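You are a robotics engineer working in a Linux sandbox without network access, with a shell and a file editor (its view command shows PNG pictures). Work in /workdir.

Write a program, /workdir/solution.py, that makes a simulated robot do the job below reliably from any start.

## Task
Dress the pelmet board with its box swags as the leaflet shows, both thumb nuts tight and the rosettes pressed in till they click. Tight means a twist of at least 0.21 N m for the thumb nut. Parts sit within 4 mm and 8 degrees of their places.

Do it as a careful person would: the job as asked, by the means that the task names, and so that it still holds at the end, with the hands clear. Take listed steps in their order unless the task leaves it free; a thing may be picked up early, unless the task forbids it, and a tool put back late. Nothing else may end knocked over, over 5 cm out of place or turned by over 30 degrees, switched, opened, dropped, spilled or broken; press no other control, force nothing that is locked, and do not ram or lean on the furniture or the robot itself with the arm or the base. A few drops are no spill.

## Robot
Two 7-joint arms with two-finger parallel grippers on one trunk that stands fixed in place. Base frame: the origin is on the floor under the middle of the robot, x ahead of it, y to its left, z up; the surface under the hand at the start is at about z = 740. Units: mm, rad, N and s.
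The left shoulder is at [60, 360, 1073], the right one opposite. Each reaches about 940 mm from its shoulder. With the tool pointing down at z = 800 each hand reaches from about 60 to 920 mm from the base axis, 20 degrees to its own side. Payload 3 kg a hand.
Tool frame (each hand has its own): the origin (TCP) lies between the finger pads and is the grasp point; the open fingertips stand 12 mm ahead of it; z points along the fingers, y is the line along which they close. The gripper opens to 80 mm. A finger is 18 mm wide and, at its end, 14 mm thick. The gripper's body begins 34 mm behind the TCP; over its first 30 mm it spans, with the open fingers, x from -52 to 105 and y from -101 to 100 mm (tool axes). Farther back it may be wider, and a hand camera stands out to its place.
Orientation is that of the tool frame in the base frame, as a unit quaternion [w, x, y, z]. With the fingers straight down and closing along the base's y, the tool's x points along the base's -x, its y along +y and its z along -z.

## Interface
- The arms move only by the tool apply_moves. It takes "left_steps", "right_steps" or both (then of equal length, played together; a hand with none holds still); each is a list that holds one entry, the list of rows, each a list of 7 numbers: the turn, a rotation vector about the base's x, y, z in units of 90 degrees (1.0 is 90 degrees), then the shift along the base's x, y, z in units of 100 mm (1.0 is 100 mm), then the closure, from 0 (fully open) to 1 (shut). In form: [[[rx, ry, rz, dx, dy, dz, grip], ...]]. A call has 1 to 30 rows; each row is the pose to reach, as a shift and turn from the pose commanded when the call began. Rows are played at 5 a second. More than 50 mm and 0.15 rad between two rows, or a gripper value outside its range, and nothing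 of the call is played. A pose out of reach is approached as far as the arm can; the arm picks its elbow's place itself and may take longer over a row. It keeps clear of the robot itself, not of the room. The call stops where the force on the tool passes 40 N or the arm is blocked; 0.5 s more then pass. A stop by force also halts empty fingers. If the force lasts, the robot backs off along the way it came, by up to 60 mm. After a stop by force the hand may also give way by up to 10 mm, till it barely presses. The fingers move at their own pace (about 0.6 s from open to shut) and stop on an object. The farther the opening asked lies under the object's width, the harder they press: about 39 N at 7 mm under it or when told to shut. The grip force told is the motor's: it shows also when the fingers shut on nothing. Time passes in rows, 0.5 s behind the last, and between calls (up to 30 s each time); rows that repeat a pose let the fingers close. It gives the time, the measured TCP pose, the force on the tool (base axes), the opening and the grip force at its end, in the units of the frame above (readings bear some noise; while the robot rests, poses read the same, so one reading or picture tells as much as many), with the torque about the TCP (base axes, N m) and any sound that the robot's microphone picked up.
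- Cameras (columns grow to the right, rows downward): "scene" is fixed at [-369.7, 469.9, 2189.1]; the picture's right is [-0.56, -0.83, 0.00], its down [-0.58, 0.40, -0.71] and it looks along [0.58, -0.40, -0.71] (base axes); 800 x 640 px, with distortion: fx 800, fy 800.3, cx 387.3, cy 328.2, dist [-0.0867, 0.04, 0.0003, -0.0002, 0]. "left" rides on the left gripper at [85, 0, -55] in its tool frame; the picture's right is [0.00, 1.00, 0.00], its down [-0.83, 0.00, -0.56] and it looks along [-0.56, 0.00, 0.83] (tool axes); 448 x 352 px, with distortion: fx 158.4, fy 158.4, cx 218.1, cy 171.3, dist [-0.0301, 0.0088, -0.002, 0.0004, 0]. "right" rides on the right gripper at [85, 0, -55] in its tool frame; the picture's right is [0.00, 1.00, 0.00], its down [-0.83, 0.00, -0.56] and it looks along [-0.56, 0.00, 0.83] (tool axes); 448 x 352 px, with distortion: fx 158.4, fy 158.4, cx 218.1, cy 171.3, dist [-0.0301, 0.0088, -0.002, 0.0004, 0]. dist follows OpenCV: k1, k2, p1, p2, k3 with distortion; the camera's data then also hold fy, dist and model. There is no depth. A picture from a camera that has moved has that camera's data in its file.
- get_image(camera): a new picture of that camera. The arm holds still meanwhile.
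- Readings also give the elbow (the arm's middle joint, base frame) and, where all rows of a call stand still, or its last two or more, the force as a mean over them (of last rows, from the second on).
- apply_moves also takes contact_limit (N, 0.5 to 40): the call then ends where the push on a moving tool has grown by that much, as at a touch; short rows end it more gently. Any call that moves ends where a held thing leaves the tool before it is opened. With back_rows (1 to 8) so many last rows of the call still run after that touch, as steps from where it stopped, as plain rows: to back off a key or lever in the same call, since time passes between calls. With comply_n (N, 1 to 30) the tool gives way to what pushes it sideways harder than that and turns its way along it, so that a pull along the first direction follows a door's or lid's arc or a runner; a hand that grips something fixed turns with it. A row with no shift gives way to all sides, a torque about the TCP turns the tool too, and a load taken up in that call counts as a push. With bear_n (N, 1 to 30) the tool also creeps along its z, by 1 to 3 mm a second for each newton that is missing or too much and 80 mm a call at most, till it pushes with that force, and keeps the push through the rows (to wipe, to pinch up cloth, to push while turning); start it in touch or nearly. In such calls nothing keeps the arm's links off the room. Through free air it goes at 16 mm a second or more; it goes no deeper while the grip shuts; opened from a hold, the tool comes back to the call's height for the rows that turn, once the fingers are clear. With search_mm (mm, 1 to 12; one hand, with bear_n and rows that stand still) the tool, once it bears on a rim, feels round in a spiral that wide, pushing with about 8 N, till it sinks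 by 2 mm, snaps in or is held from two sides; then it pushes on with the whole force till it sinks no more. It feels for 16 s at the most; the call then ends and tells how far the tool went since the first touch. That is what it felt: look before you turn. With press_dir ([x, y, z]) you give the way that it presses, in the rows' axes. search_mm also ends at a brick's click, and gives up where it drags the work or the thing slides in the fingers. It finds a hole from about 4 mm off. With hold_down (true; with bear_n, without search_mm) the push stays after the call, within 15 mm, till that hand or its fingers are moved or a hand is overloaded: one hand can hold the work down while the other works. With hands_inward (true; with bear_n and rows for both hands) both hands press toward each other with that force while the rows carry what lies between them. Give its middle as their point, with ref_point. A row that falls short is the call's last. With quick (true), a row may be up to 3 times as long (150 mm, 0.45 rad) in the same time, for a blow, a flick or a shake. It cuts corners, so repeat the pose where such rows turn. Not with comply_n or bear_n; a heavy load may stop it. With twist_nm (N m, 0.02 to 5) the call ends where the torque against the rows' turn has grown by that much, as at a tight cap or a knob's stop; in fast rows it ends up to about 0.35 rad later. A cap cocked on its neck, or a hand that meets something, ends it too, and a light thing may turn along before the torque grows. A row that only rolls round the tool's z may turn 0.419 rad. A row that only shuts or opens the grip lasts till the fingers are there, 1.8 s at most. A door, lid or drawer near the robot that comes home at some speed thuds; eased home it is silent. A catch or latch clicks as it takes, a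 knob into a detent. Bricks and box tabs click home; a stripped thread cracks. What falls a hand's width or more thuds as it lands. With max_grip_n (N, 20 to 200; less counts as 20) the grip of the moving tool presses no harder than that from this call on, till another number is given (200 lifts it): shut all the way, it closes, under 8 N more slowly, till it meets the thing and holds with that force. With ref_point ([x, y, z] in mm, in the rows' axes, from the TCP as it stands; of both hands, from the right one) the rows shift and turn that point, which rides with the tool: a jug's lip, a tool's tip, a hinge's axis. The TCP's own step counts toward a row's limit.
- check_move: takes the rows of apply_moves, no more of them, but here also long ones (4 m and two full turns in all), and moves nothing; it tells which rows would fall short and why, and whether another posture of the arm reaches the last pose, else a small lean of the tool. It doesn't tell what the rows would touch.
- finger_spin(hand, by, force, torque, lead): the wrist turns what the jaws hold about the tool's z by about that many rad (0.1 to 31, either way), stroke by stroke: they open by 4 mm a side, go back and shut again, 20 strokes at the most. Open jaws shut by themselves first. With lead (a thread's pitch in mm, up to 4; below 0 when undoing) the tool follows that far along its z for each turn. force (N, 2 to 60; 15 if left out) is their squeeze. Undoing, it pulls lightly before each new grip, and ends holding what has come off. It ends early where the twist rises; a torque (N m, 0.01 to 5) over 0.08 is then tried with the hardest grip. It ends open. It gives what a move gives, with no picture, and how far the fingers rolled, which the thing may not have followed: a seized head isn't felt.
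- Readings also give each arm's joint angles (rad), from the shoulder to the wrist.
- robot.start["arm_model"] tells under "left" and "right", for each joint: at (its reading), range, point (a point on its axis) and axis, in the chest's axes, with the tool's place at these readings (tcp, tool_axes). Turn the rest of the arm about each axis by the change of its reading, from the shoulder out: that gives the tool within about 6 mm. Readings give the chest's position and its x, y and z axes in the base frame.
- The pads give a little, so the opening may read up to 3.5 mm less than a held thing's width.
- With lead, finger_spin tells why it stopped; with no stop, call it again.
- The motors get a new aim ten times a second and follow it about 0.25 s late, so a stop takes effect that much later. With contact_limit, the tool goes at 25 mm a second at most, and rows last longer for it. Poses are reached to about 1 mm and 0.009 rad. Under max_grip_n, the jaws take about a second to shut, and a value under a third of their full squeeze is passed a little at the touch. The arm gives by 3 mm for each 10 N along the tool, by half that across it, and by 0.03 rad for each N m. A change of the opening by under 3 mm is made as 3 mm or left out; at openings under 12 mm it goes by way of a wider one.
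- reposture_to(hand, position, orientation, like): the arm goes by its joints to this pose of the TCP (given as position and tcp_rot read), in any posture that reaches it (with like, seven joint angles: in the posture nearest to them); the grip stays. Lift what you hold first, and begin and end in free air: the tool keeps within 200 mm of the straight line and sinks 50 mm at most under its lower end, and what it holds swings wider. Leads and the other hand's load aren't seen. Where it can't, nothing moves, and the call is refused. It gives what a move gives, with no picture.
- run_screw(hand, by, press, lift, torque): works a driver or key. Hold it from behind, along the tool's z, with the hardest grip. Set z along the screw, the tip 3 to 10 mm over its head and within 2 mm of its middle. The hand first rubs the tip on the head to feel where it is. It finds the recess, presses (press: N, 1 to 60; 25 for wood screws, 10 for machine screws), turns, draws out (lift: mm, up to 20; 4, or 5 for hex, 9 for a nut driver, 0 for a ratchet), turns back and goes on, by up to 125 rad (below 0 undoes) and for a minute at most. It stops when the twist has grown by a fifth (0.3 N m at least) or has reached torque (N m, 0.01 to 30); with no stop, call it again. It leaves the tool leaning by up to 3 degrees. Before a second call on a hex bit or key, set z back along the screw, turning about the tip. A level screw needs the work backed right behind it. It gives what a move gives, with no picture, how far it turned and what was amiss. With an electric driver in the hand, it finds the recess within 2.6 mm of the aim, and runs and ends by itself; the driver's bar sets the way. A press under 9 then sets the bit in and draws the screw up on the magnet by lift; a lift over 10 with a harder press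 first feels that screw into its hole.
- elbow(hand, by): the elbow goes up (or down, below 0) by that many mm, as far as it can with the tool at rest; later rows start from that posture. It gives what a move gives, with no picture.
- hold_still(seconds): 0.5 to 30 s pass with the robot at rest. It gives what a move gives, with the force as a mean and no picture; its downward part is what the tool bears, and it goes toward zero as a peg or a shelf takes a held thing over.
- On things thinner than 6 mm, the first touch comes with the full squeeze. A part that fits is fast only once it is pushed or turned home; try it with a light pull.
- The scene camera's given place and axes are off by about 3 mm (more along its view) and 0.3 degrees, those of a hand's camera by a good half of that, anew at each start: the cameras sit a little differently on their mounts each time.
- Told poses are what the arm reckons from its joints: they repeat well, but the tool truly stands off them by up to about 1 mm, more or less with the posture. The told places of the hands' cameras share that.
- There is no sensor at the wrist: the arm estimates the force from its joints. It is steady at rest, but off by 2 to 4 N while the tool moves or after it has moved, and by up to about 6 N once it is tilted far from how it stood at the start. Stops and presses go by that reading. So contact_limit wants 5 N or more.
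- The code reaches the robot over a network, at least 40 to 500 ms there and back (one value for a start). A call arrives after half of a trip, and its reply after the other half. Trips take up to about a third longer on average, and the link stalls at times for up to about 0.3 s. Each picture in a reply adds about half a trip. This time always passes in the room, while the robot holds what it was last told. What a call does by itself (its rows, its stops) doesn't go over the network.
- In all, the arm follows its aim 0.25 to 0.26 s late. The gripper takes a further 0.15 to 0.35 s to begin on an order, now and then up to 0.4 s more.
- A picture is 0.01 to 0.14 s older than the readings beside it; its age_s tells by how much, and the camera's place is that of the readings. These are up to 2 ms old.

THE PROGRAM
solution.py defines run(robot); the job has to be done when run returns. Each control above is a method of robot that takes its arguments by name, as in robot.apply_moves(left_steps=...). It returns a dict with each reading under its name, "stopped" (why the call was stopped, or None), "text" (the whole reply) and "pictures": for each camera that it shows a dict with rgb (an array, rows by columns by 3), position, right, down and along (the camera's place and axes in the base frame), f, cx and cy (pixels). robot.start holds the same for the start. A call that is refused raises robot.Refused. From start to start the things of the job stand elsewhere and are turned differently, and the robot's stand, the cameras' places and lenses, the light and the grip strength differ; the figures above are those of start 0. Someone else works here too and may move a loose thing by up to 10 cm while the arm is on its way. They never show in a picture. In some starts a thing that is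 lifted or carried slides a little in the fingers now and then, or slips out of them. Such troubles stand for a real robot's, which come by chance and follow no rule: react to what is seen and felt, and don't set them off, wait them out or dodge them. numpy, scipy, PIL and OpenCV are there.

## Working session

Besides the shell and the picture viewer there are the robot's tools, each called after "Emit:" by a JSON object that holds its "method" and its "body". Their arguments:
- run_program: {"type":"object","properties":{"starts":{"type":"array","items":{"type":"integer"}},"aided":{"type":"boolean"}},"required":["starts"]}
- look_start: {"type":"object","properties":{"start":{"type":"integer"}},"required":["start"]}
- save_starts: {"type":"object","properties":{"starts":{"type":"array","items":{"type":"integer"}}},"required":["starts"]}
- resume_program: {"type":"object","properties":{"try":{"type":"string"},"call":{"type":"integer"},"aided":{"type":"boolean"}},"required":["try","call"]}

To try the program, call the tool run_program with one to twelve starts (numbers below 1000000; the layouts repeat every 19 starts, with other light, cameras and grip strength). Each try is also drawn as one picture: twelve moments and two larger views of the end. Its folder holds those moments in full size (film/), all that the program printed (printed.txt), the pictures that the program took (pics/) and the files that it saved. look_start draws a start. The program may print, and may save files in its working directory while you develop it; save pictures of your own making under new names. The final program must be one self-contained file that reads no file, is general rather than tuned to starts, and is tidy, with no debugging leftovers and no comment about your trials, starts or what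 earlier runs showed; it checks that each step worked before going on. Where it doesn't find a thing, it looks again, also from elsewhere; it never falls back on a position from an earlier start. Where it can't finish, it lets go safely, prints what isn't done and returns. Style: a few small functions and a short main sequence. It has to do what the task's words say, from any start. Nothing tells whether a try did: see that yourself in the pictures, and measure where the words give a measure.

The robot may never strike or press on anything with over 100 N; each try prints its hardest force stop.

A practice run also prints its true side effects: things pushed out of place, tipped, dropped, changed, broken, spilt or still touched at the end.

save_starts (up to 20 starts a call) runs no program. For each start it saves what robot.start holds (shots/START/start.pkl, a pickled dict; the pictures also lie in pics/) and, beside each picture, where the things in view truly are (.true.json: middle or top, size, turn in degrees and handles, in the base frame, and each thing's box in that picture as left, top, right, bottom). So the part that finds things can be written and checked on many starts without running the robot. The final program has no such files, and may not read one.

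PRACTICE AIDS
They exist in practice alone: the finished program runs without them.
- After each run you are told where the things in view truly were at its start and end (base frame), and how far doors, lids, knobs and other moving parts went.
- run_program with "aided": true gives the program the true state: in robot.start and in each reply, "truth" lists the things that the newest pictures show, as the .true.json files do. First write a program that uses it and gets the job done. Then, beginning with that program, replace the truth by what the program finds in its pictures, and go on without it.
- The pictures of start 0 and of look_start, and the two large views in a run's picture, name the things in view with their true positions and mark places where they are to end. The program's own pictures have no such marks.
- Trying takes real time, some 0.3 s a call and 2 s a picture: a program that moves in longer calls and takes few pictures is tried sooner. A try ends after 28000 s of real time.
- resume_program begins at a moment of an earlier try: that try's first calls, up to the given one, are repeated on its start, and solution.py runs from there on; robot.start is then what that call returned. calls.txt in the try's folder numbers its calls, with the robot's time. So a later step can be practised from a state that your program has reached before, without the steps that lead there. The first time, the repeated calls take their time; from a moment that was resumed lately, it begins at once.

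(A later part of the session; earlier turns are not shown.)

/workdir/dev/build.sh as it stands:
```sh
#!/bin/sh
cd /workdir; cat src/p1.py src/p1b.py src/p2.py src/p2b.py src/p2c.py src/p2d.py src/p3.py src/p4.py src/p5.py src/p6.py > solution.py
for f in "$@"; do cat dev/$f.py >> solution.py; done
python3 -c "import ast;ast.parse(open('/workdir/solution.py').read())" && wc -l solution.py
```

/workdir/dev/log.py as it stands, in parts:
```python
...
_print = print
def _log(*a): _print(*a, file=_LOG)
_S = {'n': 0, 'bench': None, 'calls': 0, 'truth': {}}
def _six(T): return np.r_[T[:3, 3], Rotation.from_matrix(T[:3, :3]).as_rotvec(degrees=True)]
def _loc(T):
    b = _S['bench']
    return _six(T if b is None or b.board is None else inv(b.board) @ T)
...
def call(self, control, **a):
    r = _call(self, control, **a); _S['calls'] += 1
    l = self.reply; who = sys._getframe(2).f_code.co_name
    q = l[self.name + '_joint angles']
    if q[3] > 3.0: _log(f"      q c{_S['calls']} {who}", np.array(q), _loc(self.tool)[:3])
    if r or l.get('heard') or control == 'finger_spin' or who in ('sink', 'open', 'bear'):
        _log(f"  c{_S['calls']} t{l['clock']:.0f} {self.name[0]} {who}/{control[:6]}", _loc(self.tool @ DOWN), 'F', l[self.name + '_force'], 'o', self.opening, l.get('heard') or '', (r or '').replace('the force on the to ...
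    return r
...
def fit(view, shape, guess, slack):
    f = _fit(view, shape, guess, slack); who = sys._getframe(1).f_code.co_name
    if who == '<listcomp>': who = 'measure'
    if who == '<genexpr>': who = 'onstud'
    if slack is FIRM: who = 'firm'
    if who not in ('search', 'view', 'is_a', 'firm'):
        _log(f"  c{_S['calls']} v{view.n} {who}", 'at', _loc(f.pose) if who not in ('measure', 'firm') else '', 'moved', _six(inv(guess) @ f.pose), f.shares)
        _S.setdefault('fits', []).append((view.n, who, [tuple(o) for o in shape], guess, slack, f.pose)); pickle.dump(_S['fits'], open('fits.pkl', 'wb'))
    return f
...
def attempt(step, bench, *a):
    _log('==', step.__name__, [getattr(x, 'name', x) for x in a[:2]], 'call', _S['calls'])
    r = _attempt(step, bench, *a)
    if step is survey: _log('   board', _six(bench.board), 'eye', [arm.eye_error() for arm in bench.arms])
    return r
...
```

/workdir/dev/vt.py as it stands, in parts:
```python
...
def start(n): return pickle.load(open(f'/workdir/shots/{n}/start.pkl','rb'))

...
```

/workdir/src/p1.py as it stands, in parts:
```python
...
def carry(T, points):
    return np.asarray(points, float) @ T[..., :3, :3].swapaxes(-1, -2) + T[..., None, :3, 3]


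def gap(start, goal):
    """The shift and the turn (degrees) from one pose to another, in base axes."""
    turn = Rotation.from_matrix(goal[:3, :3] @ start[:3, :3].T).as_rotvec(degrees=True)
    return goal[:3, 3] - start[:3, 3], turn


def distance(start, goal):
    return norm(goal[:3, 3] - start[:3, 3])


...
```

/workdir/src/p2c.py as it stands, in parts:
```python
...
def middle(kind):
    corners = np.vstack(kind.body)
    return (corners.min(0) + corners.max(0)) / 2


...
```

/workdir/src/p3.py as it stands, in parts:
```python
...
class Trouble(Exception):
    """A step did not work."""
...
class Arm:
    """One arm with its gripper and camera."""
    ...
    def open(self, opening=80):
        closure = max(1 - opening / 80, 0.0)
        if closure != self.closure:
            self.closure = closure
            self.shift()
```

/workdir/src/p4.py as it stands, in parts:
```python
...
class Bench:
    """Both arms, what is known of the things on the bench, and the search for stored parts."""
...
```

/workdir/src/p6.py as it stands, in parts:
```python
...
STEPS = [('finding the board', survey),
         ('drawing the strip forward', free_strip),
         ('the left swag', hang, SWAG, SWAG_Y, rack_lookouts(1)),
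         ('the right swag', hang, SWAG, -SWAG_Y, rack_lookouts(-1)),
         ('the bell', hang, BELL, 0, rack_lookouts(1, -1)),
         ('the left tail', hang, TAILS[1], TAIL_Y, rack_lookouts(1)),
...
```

```bash
cd /workdir; cat > dev/drop.py <<'E'


# ================= drop injector (experiments only) =================
import zlib
_D = {'plan': {}, 'rng': None}
_LEN = {'swag': 380, 'bell': 500, 'tail': 230, 'cover strip': 370, 'thumb nut': 420, 'rosette': 420}
_move = Arm.move
def _drop_move(self, goal, stride=40, **options):
    load = self.load
    if load is None or sys._getframe(1).f_code.co_name != 'carry' or sys._getframe(2).f_code.co_name in ('retrieve', 'clear_nuts'): return _move(self, goal, stride, **options)
    if not hasattr(load, 'left'):
        load.left = _D['rng'].uniform(0.12, 1) * _LEN[load.kind.name] if _D['plan'].pop(load.kind.name, 0) else 1e9
    d = distance(self.tool, goal)
    if d < load.left: load.left -= d; return _move(self, goal, stride, **options)
    shift, turn = gap(self.tool, goal); rows = int(d / 35) + 1
    whole = np.r_[turn / 90, shift / 100]; at = int(load.left / d * rows); loose = 1 - min(load.grip.width + 14, 80) / 80
    path = [(whole * min(r, at + 2, rows) / rows).tolist() + [loose if r > at else 1.0] for r in range(1, at + 5)]
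    self.call('apply_moves', **{self.name + '_steps': [path]})
    self.call('hold_still', seconds=1.5)
    _log('   DROP', load.kind.name, 'near', _loc(self.tool @ load.held)[:3].round(0), 'call', _S['calls'])
    self.closure = loose; self.open(0)
    raise Trouble('the held thing left the tool')
Arm.move = _drop_move
def _seed(robot): _D['rng'] = np.random.default_rng(zlib.crc32(np.asarray(robot.start['pictures']['right']['position']).tobytes()))
def _run(robot, steps, names):
    _seed(robot); bench = Bench(robot)
    for number in steps:
        _, step, *a = STEPS[number]
        name = a[0].name if step is hang else {lay_strip: 'cover strip', set_nut: 'thumb nut', set_rosette: 'rosette'}.get(step)
        _D['plan'] = {name: 1} if name in names else {}
        try: attempt(step, bench, *a)
        except Trouble as t: _print('GAVE UP', number, t); break
    else: _print('ALL DONE')
E
cat >> dev/log.py <<'E'
import time
_find_fallen, _plan, _recheck, _match, _sight = find_fallen, plan, recheck, match, sight
def _desc(kind, T):
    L = inv(_S['bench'].board) @ T
    return f"centre {carry(L, middle(kind))[0].round(0)} up {L[2, :3].round(2)}"
def _true(kind, T):
    c = carry(T, middle(kind))[0]; ts = [t for arm in _S['bench'].arms for t in getattr(arm, 'truth', None) or [] if kind.name in t['name']]
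    if not ts: return ''
    t = min(ts, key=lambda t: norm(t['centre'] - c))
    return f"TRUE {carry(inv(_S['bench'].board), t['centre'])[0].round(0)} tilt {t['tilt']} vs {np.degrees(np.arccos(T[2, 2])):.0f}"
def match(sights, kind, poses, **k):
    t = time.process_time(); T, q = _match(sights, kind, poses, **k)
    _log(f"  c{_S['calls']} match v{[v.n for v, _ in sights]} q {q:.2f}", _desc(kind, T), _true(kind, T), ('moved %s' % _six(inv(poses[0]) @ T).round(1)) if len(poses) < 9 else '', f'{time.process_time() - t:.0f}s')
    _S.setdefault('matches', []).append(([v.n for v, _ in sights], kind.name, kind.body, kind.lining, T, poses[0], [np.int8(c * 100) for _, c in sights])); pickle.dump(_S['matches'], open('matches.pkl', 'wb'))
    return T, q
def plan(bench, kind, part, goals, obstacles):
    t = time.process_time()
    _S.setdefault('plans', []).append((kind.name, kind.body, part, [(g.arm.name, g.tool, g.width) for g in goals], obstacles, bench.board, {k: bench.arms[0].robot.start[k] for k in bench.arms[0].robot.start if k != 'truth'})); pickle.dump(_S['plans'], open('plans.pkl', 'wb'))
    chain, route = _plan(bench, kind, part, goals, obstacles)
    _log('   PLAN', [(g.arm.name[0], g.tool[:3, 3].round(0).tolist(), g.tool[:3, 2].round(1).tolist(), round(g.width)) for g in chain], 'down', (part @ chain[0].tool)[:3, 2].round(2), 'out', round(distance(route[0], part)), f'{time.process_time() - t:.0f}s')
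    return chain, route
E
sed -i "s/^    if who not in ('search', 'view', 'is_a', 'firm'):/    if who not in ('search', 'view', 'is_a', 'firm'):/; s/    _log(f\"  c{_S\['calls'\]} v{view.n} search\"/    if sys._getframe(2).f_code.co_name != '<listcomp>': _log(f\"  c{_S['calls']} v{view.n} search\"/" dev/log.py
cat > dev/x24.py <<'E'

def run(robot): _run(robot, range(7), ('bell', 'tail'))
E
dev/build.sh log drop x24
```

```text
1392 solution.py
```

Emit:
{"method": "run_program", "body": {"starts": [0,1], "aided": true}}

```text
start 0: the program crashed; ended at 279 s after 158 calls; force stops 0; side effects: none; picture: runs/045_start0/film.png
truly, at the start (base frame, mm): sample swag middle [587.0, 235.0, 815.0], turned -90.0 degrees; sample swag middle [587.0, -535.0, 815.0], turned -90.0 degrees; pleated tail middle [733.0, 160.0, 832.0], turned -90.0 degrees; pleated tail middle [733.0, -460.0, 832.0], turned -90.0 degrees; fabric bell middle [732.0, 260.0, 858.0], turned -90.0 degrees; cover strip middle [647.0, -173.0, 756.0], turned -90.0 degrees; thumb nut middle [576.0, -149.0, 747.0], turned -62.0 degrees; gold rosette middle [760.0, -554.0, 814.0], turned -90.0 degrees; thumb nut middle [548.0, -91.0, 747.0], turned -84.0 degrees; gold rosette middle [760.0, -626.0, 814.0], turned -90.0 degrees
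truly, at the end (base frame, mm): sample swag middle [727.0, -37.0, 870.0], turned -90.0 degrees; sample swag middle [727.0, -265.0, 870.0], turned -90.0 degrees; pleated tail middle [733.0, 160.0, 832.0], turned -90.0 degrees; pleated tail middle [733.0, -460.0, 832.0], turned -90.0 degrees; fabric bell middle [686.0, -163.0, 753.0], turned -99.0 degrees; cover strip middle [599.0, -172.0, 756.0], turned -90.0 degrees; thumb nut middle [544.0, -300.0, 747.0], turned -69.0 degrees; gold rosette middle [760.0, -554.0, 814.0], turned -90.0 degrees; thumb nut middle [543.0, -49.0, 747.0], turned -68.0 degrees; gold rosette middle [760.0, -626.0, 814.0], turned -90.0 degrees
c124 the held thing left the tool; 5 more tries
Traceback (most recent call last):
  File "solution.py", line 1029, in hang
    load = unrack(bench, kind, lookouts, seat)
  File "solution.py", line 1009, in unrack
    part, = bench.find(kind, lookouts)
            ~~~~~~~~~~^^^^^^^^^^^^^^^^
  File "solution.py", line 690, in find
    raise Lost(f'no {kind.name} is to be seen')
<run_path>.Lost: no bell is to be seen

During handling of the above exception, another exception occurred:

Traceback (most recent call last):
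  File "solution.py", line 1392, in run
    def run(robot): _run(robot, range(7), ('bell', 'tail'))
                    ~~~~^^^^^^^^^^^^^^^^^^^^^^^^^^^^^^^^^^^
  File "solution.py", line 1388, in _run
    try: attempt(step, bench, *a)
         ~~~~~~~^^^^^^^^^^^^^^^^^
  File "solution.py", line 1328, in attempt
    r = _attempt(step, bench, *a)
  File "solution.py", line 1227, in attempt
    return step(bench, *arguments)
  File "solution.py", line 1032, in hang
    load = retrieve(bench, kind, plate_grips(bench, kind), before)
  File "solution.py", line 962, in retrieve
    part, sights, parts = find_fallen(bench, kind, np.sign(round(bench.local(place)[1])))
                          ~~~~~~~~~~~^^^^^^^^^^^^^^^^^^^^^^^^^^^^^^^^^^^^^^^^^^^^^^^^^^^^
  File "solution.py", line 865, in find_fallen
    x, y, _ = bench.local(match(sights, kind, guesses(sights, kind, spots))[0] @ pose(*middle(kind)))
                                              ~~~~~~~^^^^^^^^^^^^^^^^^^^^^
  File "solution.py", line 361, in guesses
    votes = sum(cv2.remap(clue, np.float32(view.project(spots))[:, None], None, cv2.INTER_NEAREST)[:, 0]
  File "solution.py", line 361, in <genexpr>
    votes = sum(cv2.remap(clue, np.float32(view.project(spots))[:, None], None, cv2.INTER_NEAREST)[:, 0]
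                ~~~~~~~~~^^^^^^^^^^^^^^^^^^^^^^^^^^^^^^^^^^^^^^^^^^^^^^^^^^^^^^^^^^^^^^^^^^^^^^^^^
cv2.error: OpenCV(4.12.0) /io/opencv/modules/imgproc/src/imgwarp.cpp:1713: error: (-215:Assertion failed) dst.cols < SHRT_MAX && dst.rows < SHRT_MAX && src.cols < SHRT_MAX && src.rows < SHRT_MAX in function 'remap'

start 1: the program crashed; ended at 290 s after 157 calls; force stops 0; side effects: none; picture: runs/045_start1/film.png
truly, at the start (base frame, mm): sample swag middle [587.0, 235.0, 815.0], turned -90.0 degrees; sample swag middle [587.0, -535.0, 815.0], turned -90.0 degrees; pleated tail middle [733.0, 160.0, 832.0], turned -90.0 degrees; pleated tail middle [733.0, -460.0, 832.0], turned -90.0 degrees; fabric bell middle [732.0, 260.0, 858.0], turned -90.0 degrees; cover strip middle [665.0, -131.0, 756.0], turned -95.0 degrees; thumb nut middle [560.0, -51.0, 747.0], turned -120.0 degrees; gold rosette middle [760.0, -554.0, 814.0], turned -90.0 degrees; thumb nut middle [583.0, -154.0, 747.0], turned -87.0 degrees; gold rosette middle [760.0, -626.0, 814.0], turned -90.0 degrees
truly, at the end (base frame, mm): sample swag middle [727.0, -36.0, 870.0], turned -90.0 degrees; sample swag middle [727.0, -265.0, 870.0], turned -90.0 degrees; pleated tail middle [733.0, 160.0, 832.0], turned -90.0 degrees; pleated tail middle [733.0, -460.0, 832.0], turned -90.0 degrees; fabric bell middle [676.0, 98.0, 771.0], turned 74.0 degrees; cover strip middle [599.0, -130.0, 756.0], turned -90.0 degrees; thumb nut middle [543.0, -7.0, 747.0], turned -111.0 degrees; gold rosette middle [760.0, -554.0, 814.0], turned -90.0 degrees; thumb nut middle [541.0, -256.0, 747.0], turned -87.0 degrees; gold rosette middle [760.0, -626.0, 814.0], turned -90.0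 degrees
c124 the held thing left the tool; 5 more tries
Traceback (most recent call last):
  File "solution.py", line 1029, in hang
    load = unrack(bench, kind, lookouts, seat)
  File "solution.py", line 1009, in unrack
    part, = bench.find(kind, lookouts)
            ~~~~~~~~~~^^^^^^^^^^^^^^^^
  File "solution.py", line 690, in find
    raise Lost(f'no {kind.name} is to be seen')
<run_path>.Lost: no bell is to be seen

During handling of the above exception, another exception occurred:

Traceback (most recent call last):
  File "solution.py", line 1392, in run
    def run(robot): _run(robot, range(7), ('bell', 'tail'))
                    ~~~~^^^^^^^^^^^^^^^^^^^^^^^^^^^^^^^^^^^
  File "solution.py", line 1388, in _run
    try: attempt(step, bench, *a)
         ~~~~~~~^^^^^^^^^^^^^^^^^
  File "solution.py", line 1328, in attempt
    r = _attempt(step, bench, *a)
  File "solution.py", line 1227, in attempt
    return step(bench, *arguments)
  File "solution.py", line 1032, in hang
    load = retrieve(bench, kind, plate_grips(bench, kind), before)
  File "solution.py", line 962, in retrieve
    part, sights, parts = find_fallen(bench, kind, np.sign(round(bench.local(place)[1])))
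                          ~~~~~~~~~~~^^^^^^^^^^^^^^^^^^^^^^^^^^^^^^^^^^^^^^^^^^^^^^^^^^^^
  File "solution.py", line 865, in find_fallen
    x, y, _ = bench.local(match(sights, kind, guesses(sights, kind, spots))[0] @ pose(*middle(kind)))
                                              ~~~~~~~^^^^^^^^^^^^^^^^^^^^^
  File "solution.py", line 361, in guesses
    votes = sum(cv2.remap(clue, np.float32(view.project(spots))[:, None], None, cv2.INTER_NEAREST)[:, 0]
  File "solution.py", line 361, in <genexpr>
    votes = sum(cv2.remap(clue, np.float32(view.project(spots))[:, None], None, cv2.INTER_NEAREST)[:, 0]
                ~~~~~~~~~^^^^^^^^^^^^^^^^^^^^^^^^^^^^^^^^^^^^^^^^^^^^^^^^^^^^^^^^^^^^^^^^^^^^^^^^^
cv2.error: OpenCV(4.12.0) /io/opencv/modules/imgproc/src/imgwarp.cpp:1713: error: (-215:Assertion failed) dst.cols < SHRT_MAX && dst.rows < SHRT_MAX && src.cols < SHRT_MAX && src.rows < SHRT_MAX in function 'remap'
```

```bash
cd /workdir; ls; wc -l src/*
```

```text
dev
pics
runs
shots
solution.py
src
src_ctx7_start
start0
view
   74 src/p1.py
   81 src/p1b.py
  112 src/p2.py
   27 src/p2b.py
   72 src/p2c.py
   58 src/p2d.py
  168 src/p3.py
  249 src/p4.py
  143 src/p5.py
  282 src/p6.py
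 1266 total
```

```bash
cd /workdir; cat src/p1.py src/p1b.py
```

```text
"""Dresses the pelmet board: swags, bell, tails, cover strip, thumb nuts, rosettes.

Poses are 4x4 matrices in the base frame (mm, degrees). In the frame of the board and of each
part, x points to the back, y along the board and z up.
"""
from collections import namedtuple
from contextlib import suppress
from itertools import product

import cv2
import numpy as np
from numpy.linalg import inv, norm
from scipy.optimize import least_squares
from scipy.spatial import ConvexHull
from scipy.spatial.transform import Rotation


# ---------------------------------------------------------------- geometry

def pose(x=0.0, y=0.0, z=0.0, yaw=0.0, pitch=0.0):
    """A shift, then a pitch about y, then a yaw about the pitched z."""
    T = np.eye(4)
    T[:3, :3] = Rotation.from_euler('YZ', [pitch, yaw], degrees=True).as_matrix()
    T[:3, 3] = x, y, z
    return T


def twist(step):
    """The pose for a shift (mm) and a rotation vector (degrees)."""
    T = pose(*step[:3])
    T[:3, :3] = Rotation.from_rotvec(step[3:], degrees=True).as_matrix()
    return T


def framed(origin, axes):
    T = pose(*origin)
    T[:3, :3] = Rotation.from_matrix(np.transpose(axes)).as_matrix()
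    return T


def carry(T, points):
    return np.asarray(points, float) @ T[..., :3, :3].swapaxes(-1, -2) + T[..., None, :3, 3]


def gap(start, goal):
    """The shift and the turn (degrees) from one pose to another, in base axes."""
    turn = Rotation.from_matrix(goal[:3, :3] @ start[:3, :3].T).as_rotvec(degrees=True)
    return goal[:3, 3] - start[:3, 3], turn


def distance(start, goal):
    return norm(goal[:3, 3] - start[:3, 3])


def raised(T, height):
    return pose(z=height) @ T


def heading(T):
    return np.degrees(np.arctan2(T[1, 0], T[0, 0]))


def box(xs, ys, zs=(0,)):
    return np.array([(x, y, z) for x in xs for y in ys for z in zs], float)


def ring(x, y, z, radius):
    a = np.linspace(0, 2 * np.pi, 20, endpoint=False)
    return np.c_[x + radius * np.cos(a), y + radius * np.sin(a), np.full_like(a, z)]


# ---------------------------------------------------------------- shapes

Outline = namedtuple('Outline', 'points colour sign')    # convex; sign -1 for a hole
# rest: the height of its origin where it is stored. body and rack: convex solids. lining: its pale back.
Kind = namedtuple('Kind', 'name shape rest body lining rack', defaults=(None, ()))


def drapery(name, rest, length, depth, pitch, drape, rack):
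    """A swag, tail or bell. The origin is on top of the plate that it hangs by, between the holes."""
    plate = box((11.2 - depth, 11.2), (-length / 2, length / 2), (0, -11.2))
    holes = [Outline(ring(0, side * pitch / 2, 0, 4.3), 'lit red', -1) for side in SIDES]
    lining = drape[drape[:, 0] > drape[:, 0].max() - 0.1]
    return Kind(name, [Outline(plate, 'red', 1)] + holes, rest, [drape, plate], lining, rack)


def slab(xs, corners):
    return np.array([(x, y, z) for x in xs for y, z in corners], float)


def peg_shape(ys):
    levels = (0, 3.8), (7.3, 3.8), (9.5, 2.6)
    return [Outline(np.vstack([ring(0, y, z, r) for z, r in levels]), 'brown', 1) for y in ys]


def strip_shape(stud=0):
    """The origin is on top, between the round holes; studs may stand out of these."""
    bores = [np.vstack([ring(0, side * STUD_Y, 0, 4.6), ring(0, side * STUD_Y, stud, 3.7)]) for side in SIDES]
    sockets = [box((-4.2, 4.2), (-4.2, 4.2)) + (SOCKET_X, side * SOCKET_Y, 0) for side in SIDES]
    return [Outline(box((-39, 13), (-236.3, 236.3)), 'red', 1)] + [Outline(hole, 'red', -1) for hole in bores + sockets]


def rosette_shape(squash=1.0):
    """Arm, disc and button; the origin is on the arm, over its peg. A grip may squash it along y."""
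    def upright(*rings):
        return np.vstack([ring(0, -8.2, x, r)[:, [2, 0, 1]] for x, r in rings]) * (1, squash, 1)
    return [Outline(box((-45, 7.4), (-6.9 * squash, 6.9 * squash)), 'gilt', 1),
            Outline(upright((-46.6, 20.5), (-51.6, 20.5)), 'gold', 1),
            Outline(upright((-55.4, 6.4), (-57.7, 3.8)), 'red', 1)]


# The board's frame has its origin on the ledge, in the middle of the row of pegs.
SIDES = 1, -1
LEDGE_Z = 924.6                      # above the floor
PEG_YS = [side * y for y in (18, 82, 146, 184, 220) for side in SIDES]
SWAG_Y, TAIL_Y = 114, 202
STUD_X, STUD_Y = 27.3, 110
SOCKET_X, SOCKET_Y = -24.8, 202.2    # the square holes, in the strip's frame
PLATE_SEAT, STRIP_SEAT = 11, 22.3    # heights of their tops over the ledge
NUT_SEAT, ROSETTE_SEAT = 15, 4       # heights of their tops over the strip

TABLE_Z = -184.6

SWAG_RIM = [(-109, -12), (109, -12)] + [(y, y * y / 165 - 130) for y in np.linspace(-109, 109, 9)]
TAIL_RIM = np.array([(-30, -11), (30, -11), (30, -162), (-30, -80)])
BELL_CONE = np.array([(-24 - depth * np.sin(a), width * np.cos(a), z) for a in np.linspace(0, np.pi, 5)
                      for depth, width, z in ((9, 19, -11), (16, 30, -111))])
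SWAG_RACK = [box((-11, 11), (y - 11, y + 11), (0, -141)) for y in (-32, 32)] + [box((-11, 35), (-45, 45), (-132, -141))]
TALL_RACK = [box((-24, 11), (-32, 32), (0, -177)), box((-24, 32), (-32, 32), (-160, -177))]

SWAG = drapery('swag', -44.3, 104.4, 34, 64, slab((-22, -13), SWAG_RIM), SWAG_RACK)
BELL = drapery('bell', -8.3, 58, 48.4, 36, BELL_CONE, TALL_RACK)
TAILS = {side: drapery('tail', -8.3, 64.4, 50, 36, slab((-33, -25), TAIL_RIM * (side, 1)), TALL_RACK) for side in SIDES}
STRIP = Kind('cover strip', strip_shape(), -164, [box((-39, 13), (-236, 236), (0, -11))])
NUT = Kind('thumb nut', [Outline(np.vstack([ring(0, 0, 0, 14.7), ring(0, 0, -9, 14.7)]), 'gold', 1),
                         Outline(ring(0, 0, 0, 3.8), 'lit gold', -1)], -171,
           [np.vstack([ring(0, 0, z, 14.7)[::2] for z in (0, -12)])])
ROSETTE = Kind('rosette', rosette_shape(), -102.3, [box((-45, 7.4), (-6.9, 6.9), (0, -3)), rosette_shape()[1].points[::2]],
               rack=[box((-56, 16), (-36, 36), (-30, -83)), box((-38, 16), (-36, 36), (-3, -83))])

# The table, the board, its stand and the battens that the strip lies on.
FIXTURES = [box((-229, 600), (-700, 650), (TABLE_Z - 60, TABLE_Z)), box((-13, 70), (-238, 238), (-60, 12)),
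            box((-12, 78), (-193, 193), (TABLE_Z, -169))]
FIXTURES += [box(xs, (side * y - half, side * y + half), zs) for side in SIDES for xs, y, half, zs in (
    ((20, 46), 140, 13, (-169, -60)), ((-144, -28), 146, 11, (TABLE_Z, -175)), ((23, 32), STUD_Y, 4, (12, 39)))]

PAD_RIM = np.array([(6.2, 51, 12.5), (6.0, 40.2, 12.2), (2.4, 37, 7.0), (-0.5, 37, 2.9),
                    (-6.2, 39.6, -5.4), (-6.3, 47.9, -5.6), (-1.0, 55.6, 2.1)])
OPEN_PADS = [Outline(PAD_RIM * (1, side, 1), 'dark', 1) for side in SIDES]    # in the tool's frame
FINGER = np.vstack([box((-9, 9), (0, 14), (12, -6)), box((-9, 9), (14, 36), [-34])])
PALM = [box((-26, 26), (-101, 101), (-34, -105)), box((-54, 0), (-18, 18), (-40, -80)),
        box((62, 105), (-22, 22), (-38, -80)), box((0, 90), (-22, 22), (-70, -130)),
        box((-48, 48), (-48, 48), (-105, -220)), box((-75, 0), (-75, 0), (-108, -150))]
PLAY = 18      # the fingers come in so much wider than the part
WAY_IN = 45    # and from so far off
```

```bash
cd /workdir; cat src/p2.py src/p2b.py src/p2c.py
```

```text
# ---------------------------------------------------------------- vision

# Mixes of red, green and blue that bring a colour out, and the range of tint that tells it from the rest.
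COLOURS = {'red': (1, -1.3, 0), 'lit red': (1, -0.9, 0), 'gold': (0, 1, -1.3), 'lit gold': (0, 1, -0.8),
           'gilt': (-0.8, 1.6, -0.8), 'brown': (1, 0, -1.6), 'dark': (-0.3, -0.4, -0.3)}
TINTS = {'red': (0.05, 0.25), 'gold': (0, 0.12), 'gilt': (0.01, 0.06), 'brown': (-0.15, 0.1)}
LAST_ROW = 288    # the gripper's body hides the rows below

# How far a guess may be off: x, y, z in mm, then about x, y, z in degrees.
LYING = 4, 4, 1, 0.05, 0.05, 3
FIXED = 2, 2, 1, 0.05, 0.05, 0.1
SHIFTED = 3, 3, 3, 0.01, 0.01, 0.01
SEATED = 1, 1, 3, 0.5, 0.5, 1
HELD = 2, 0.4, 1, 0.5, 2, 0.7
FIRM = 0.05, 0.2, 0.05, 0.2, 0.05, 0.5

Fit = namedtuple('Fit', 'pose shares')


def camera_pose(picture):
    return framed(picture['position'], [picture['right'], picture['down'], picture['along']])


class View:
    """A picture of a hand camera, balanced on the white body of the gripper."""

    def __init__(self, picture, eye_shift=(0, 0, 0), in_front=()):
        self.to_camera, self.in_front = inv(pose(*eye_shift) @ camera_pose(picture)), list(in_front)
        self.focal = np.array([picture['f'], picture['fy']])
        self.centre = np.array([picture['cx'], picture['cy']])
        self.dist = picture['dist']
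        rgb = np.asarray(picture['rgb'], np.float32)
        white = rgb[310:345, 100:350].mean((0, 1))
        self.rgb = cv2.GaussianBlur(rgb / white * white.mean() / np.median(rgb[:LAST_ROW]), (0, 0), 0.6)

    def project(self, points):
        c = carry(self.to_camera, points)
        x, y = np.moveaxis(c[..., :2] / np.maximum(c[..., 2:], 1), -1, 0).clip(-2, 2)
        k1, k2, p1, p2, k3 = self.dist
        r = x * x + y * y
        bend = 1 + r * (k1 + r * (k2 + r * k3))
        return np.stack([x * bend + 2 * p1 * x * y + p2 * (r + 2 * x * x),
                         y * bend + 2 * p2 * x * y + p1 * (r + 2 * y * y)], -1) * self.focal + self.centre

    def inside(self, pixels):
        return ((pixels > 2) & (pixels < (self.rgb.shape[1] - 3, LAST_ROW))).all(-1)

    def sample(self, pixels):
        return cv2.remap(self.rgb, pixels.astype(np.float32), None, cv2.INTER_LINEAR)

    def tint(self, points, colour):
        pixels = self.project(points)
        return tint(self.sample(pixels), colour) * self.inside(pixels)


def tint(rgb, colour):
    """How much each pixel shows a colour, from 0 to 1, whatever the brightness."""
    return np.interp(rgb @ COLOURS[colour] / (rgb.sum(-1) + 0.1), TINTS[colour], (0, 1))


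def silhouette(view, outline, T):
    """Points along the outline's rim as the view sees it, with their outward normals in the picture."""
    pixels = view.project(carry(T, outline.points))
    hull = cv2.convexHull(pixels.astype(np.float32), returnPoints=False)[:, 0]
    rim = []
    for a, b in zip(hull, np.roll(hull, -1)):
        count = int(np.clip(norm(pixels[b] - pixels[a]) / 4, 1, 40))
        share = (np.arange(count)[:, None] + 0.5) / count
        start, way = outline.points[a], outline.points[b] - outline.points[a]
        rim.append(np.c_[start + share * way, np.tile(way / (norm(way) + 1e-9), (count, 1))])
    points, ways = np.hsplit(np.vstack(rim), 2)
    along = view.project(carry(T, points + ways / 10)) - view.project(carry(T, points))
    normals = along[:, ::-1] * (1, -1) / (norm(along, axis=1)[:, None] + 1e-9)
    return points, normals


def edges(view, outline, T, span):
    """Rim points, normals, and offset and contrast of the best colour edge within span pixels of each."""
    points, normals = silhouette(view, outline, T)
    pixels = view.project(carry(T, points))
    offsets = np.arange(-span - 1, span + 1.1, 0.25)
    profile = view.sample(pixels[:, None] + normals[:, None] * offsets[:, None]) @ COLOURS[outline.colour]
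    drop, offsets = outline.sign * (profile[:, :-8] - profile[:, 8:]), offsets[4:-4]
    best = (drop * (1 - 0.3 * (offsets / span) ** 2)).argmax(1)
    contrast = drop[np.arange(len(best)), best] * (best > 0) * (best < len(offsets) - 1)
    crest = np.maximum(drop - 0.7 * contrast[:, None], 0) * (abs(offsets - offsets[best, None]) < 1.6)
    seen = view.inside(pixels)
    return points[seen], normals[seen], (crest @ offsets / (crest.sum(1) + 1e-9))[seen], contrast[seen]


def fit(view, shape, guess, slack):
    """Fits a shape to the colour edges; slack is how far the guess may be off (mm, degrees, own axes).

    Returns the pose and, for each outline, the share of its rim that lies on an edge.
    """
    step, prior = np.zeros(6), np.diag(1 / np.square(slack))
    for span in (7, 7, 5, 4, 3, 2.5, 2.5, 2.5):
        T = guess @ twist(step)
        nudged = [guess @ twist(step + nudge) for nudge in np.eye(6) / 10]
        matrix, vector, shares = prior.copy(), -prior @ step, []
        for outline in shape:
            points, normals, offset, contrast = edges(view, outline, T, span)
            pixels = view.project(carry(T, points))
            slope = 10 * np.array([((view.project(carry(N, points)) - pixels) * normals).sum(1) for N in nudged])
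            weight = np.clip(contrast / 0.04 - 0.5, 0, 1) / (1 + (4 * offset / span) ** 2) ** 2
            matrix += slope * weight @ slope.T
            vector += slope * weight @ offset
            shares.append(np.sum((contrast > 0.03) & (abs(offset) < 1)) / max(len(points), 10))
        step += np.linalg.solve(matrix, vector)
    return Fit(guess @ twist(step), np.array(shares))


def stencil(shape, yaw, half, cell):
    """A plan of the shape that is positive just inside its rims and negative just outside."""
    plan = np.zeros((2 * half + 1, 2 * half + 1), np.uint8)
    for outline in shape:
        corners = np.int32(16 * (carry(pose(yaw=yaw), outline.points)[:, 1::-1] / cell + half))
        cv2.fillConvexPoly(plan, cv2.convexHull(corners), 255 * (outline.sign > 0), cv2.LINE_AA, 4)
    return np.float32(plan) - cv2.GaussianBlur(np.float32(plan), (0, 0), 2.5)


def search(view, shape, frame, xs, ys, yaws, cell=2.0):
    """Fits of a shape that lies level in an area of the frame's plane, the best first."""
    half = int(max(norm(outline.points[:, :2], axis=1).max() for outline in shape) / cell) + 8
    axes = [np.arange(min(ends) - half * cell, max(ends) + half * cell, cell) for ends in (xs, ys)]
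    grid = np.stack(np.meshgrid(*axes, [0.0], indexing='ij'), -1)[:, :, 0]
    tint = np.float32(view.tint(carry(frame, grid), shape[0].colour))
    scores = np.array([cv2.matchTemplate(tint, stencil(shape, yaw, half, cell), cv2.TM_CCORR) for yaw in yaws])
    grid, best, fits = grid[half:-half, half:-half], scores.max(0), []
    for _ in range(5):
        i, k = np.unravel_index(best.argmax(), best.shape)
        guess = frame @ pose(*grid[i, k], yaw=yaws[scores[:, i, k].argmax()])
        found = fit(view, shape, guess, LYING)
        if all(distance(found.pose, other.pose) > 20 for other in fits):
            fits.append(found)
        best[norm(grid - grid[i, k], axis=-1) < 22] = -np.inf
    return sorted(fits, key=lambda found: -found.shares.mean())


def blot(canvas, pixels, value=1):
    cv2.fillConvexPoly(canvas, cv2.convexHull(np.int32(16 * pixels)), value, shift=4)


def clues(view, colour, known):
    """For each pixel, 1 where it shows the colour, -1 where it does not, 0 where known solids explain it."""
    explained = np.zeros(view.rgb.shape[:2], np.uint8)
    explained[LAST_ROW:] = 1
    for solid in known + view.in_front:
        blot(explained, view.project(solid))
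    return np.float32(2 * tint(view.rgb, colour) - 1) * (1 - cv2.dilate(explained, np.ones((5, 5))))


def tally(view, clue, kind, poses):
    """For each pose of a part, the sum of the clues under its coloured outline, and that outline's area."""
    first, *others = [view.project(carry(poses, solid)) for solid in kind.body]
    sums = []
    for index, T in enumerate(poses):
        canvas = np.zeros(clue.shape, np.uint8)
        blot(canvas, first[index])
        if kind.lining is not None and inv(view.to_camera @ T)[0, 3] > kind.lining[0, 0]:
            blot(canvas, view.project(carry(T, kind.lining)), 0)
        for pixels in others:
            blot(canvas, pixels[index])
        x, y, width, height = cv2.boundingRect(canvas)
        under = clue[y:y + height, x:x + width][canvas[y:y + height, x:x + width] > 0]
        sums.append((under.sum(), np.count_nonzero(under)))
    return np.array(sums)


def middle(kind):
    corners = np.vstack(kind.body)
    return (corners.min(0) + corners.max(0)) / 2


def jolt(poses, kind, spread, random):
    """The poses, each shifted and turned at random about the part's middle."""
    centre, steps = middle(kind), np.tile(np.eye(4), (len(poses), 1, 1))
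    size = spread * random.uniform(0.2, 1, (len(poses), 1))
    steps[:, :3, :3] = Rotation.from_rotvec(size * random.normal(size=(len(poses), 3)), degrees=True).as_matrix()
    steps[:, :3, 3] = centre - steps[:, :3, :3] @ centre + 0.7 * size * random.normal(size=(len(poses), 3))
    return poses @ steps


def match(sights, kind, poses, spread=30):
    """Improves guesses at a part's pose by trial, ever finer. Returns the best and how well it fits, up to 1."""
    def score(poses):
        sunk = (LEDGE_Z + TABLE_Z - 3 - carry(poses, np.vstack(kind.body))[..., 2].min(1)).clip(0)
        sums, areas = sum(tally(view, clue, kind, poses) for view, clue in sights).T
        return sums - areas * sunk / 50, areas

    random, scores = np.random.default_rng(0), score(poses)[0]
    for kept, size in zip(np.geomspace(min(len(poses), 120), 2, 18).astype(int), np.geomspace(spread, 1.5, 18)):
        best = np.argsort(-scores)[:kept]
        trials = jolt(np.repeat(poses[best], 500 // kept, 0), kind, size, random).reshape(kept, -1, 4, 4)
        trials[:, 0] = poses[best]
        scores = score(trials.reshape(-1, 4, 4))[0].reshape(kept, -1)
        poses, scores = trials[np.arange(kept), scores.argmax(1)], scores.max(1)
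    best = poses[scores.argmax()]
    return best, scores.max() / (score(best[None])[1][0] + 100)


def guesses(sights, kind, spots):
    """Poses of a part at random turns, around those of the spots that show its colour best."""
    votes = sum(cv2.remap(clue, np.float32(view.project(spots))[:, None], None, cv2.INTER_NEAREST)[:, 0]
                for view, clue in sights)
    poses = np.tile(np.eye(4), (3000, 1, 1))
    poses[:, :3, :3] = Rotation.random(3000, random_state=0).as_matrix()
    poses[:, :3, 3] = np.resize(spots[np.argsort(-votes)[:150]], (3000, 3)) - poses[:, :3, :3] @ middle(kind)
    return poses
```

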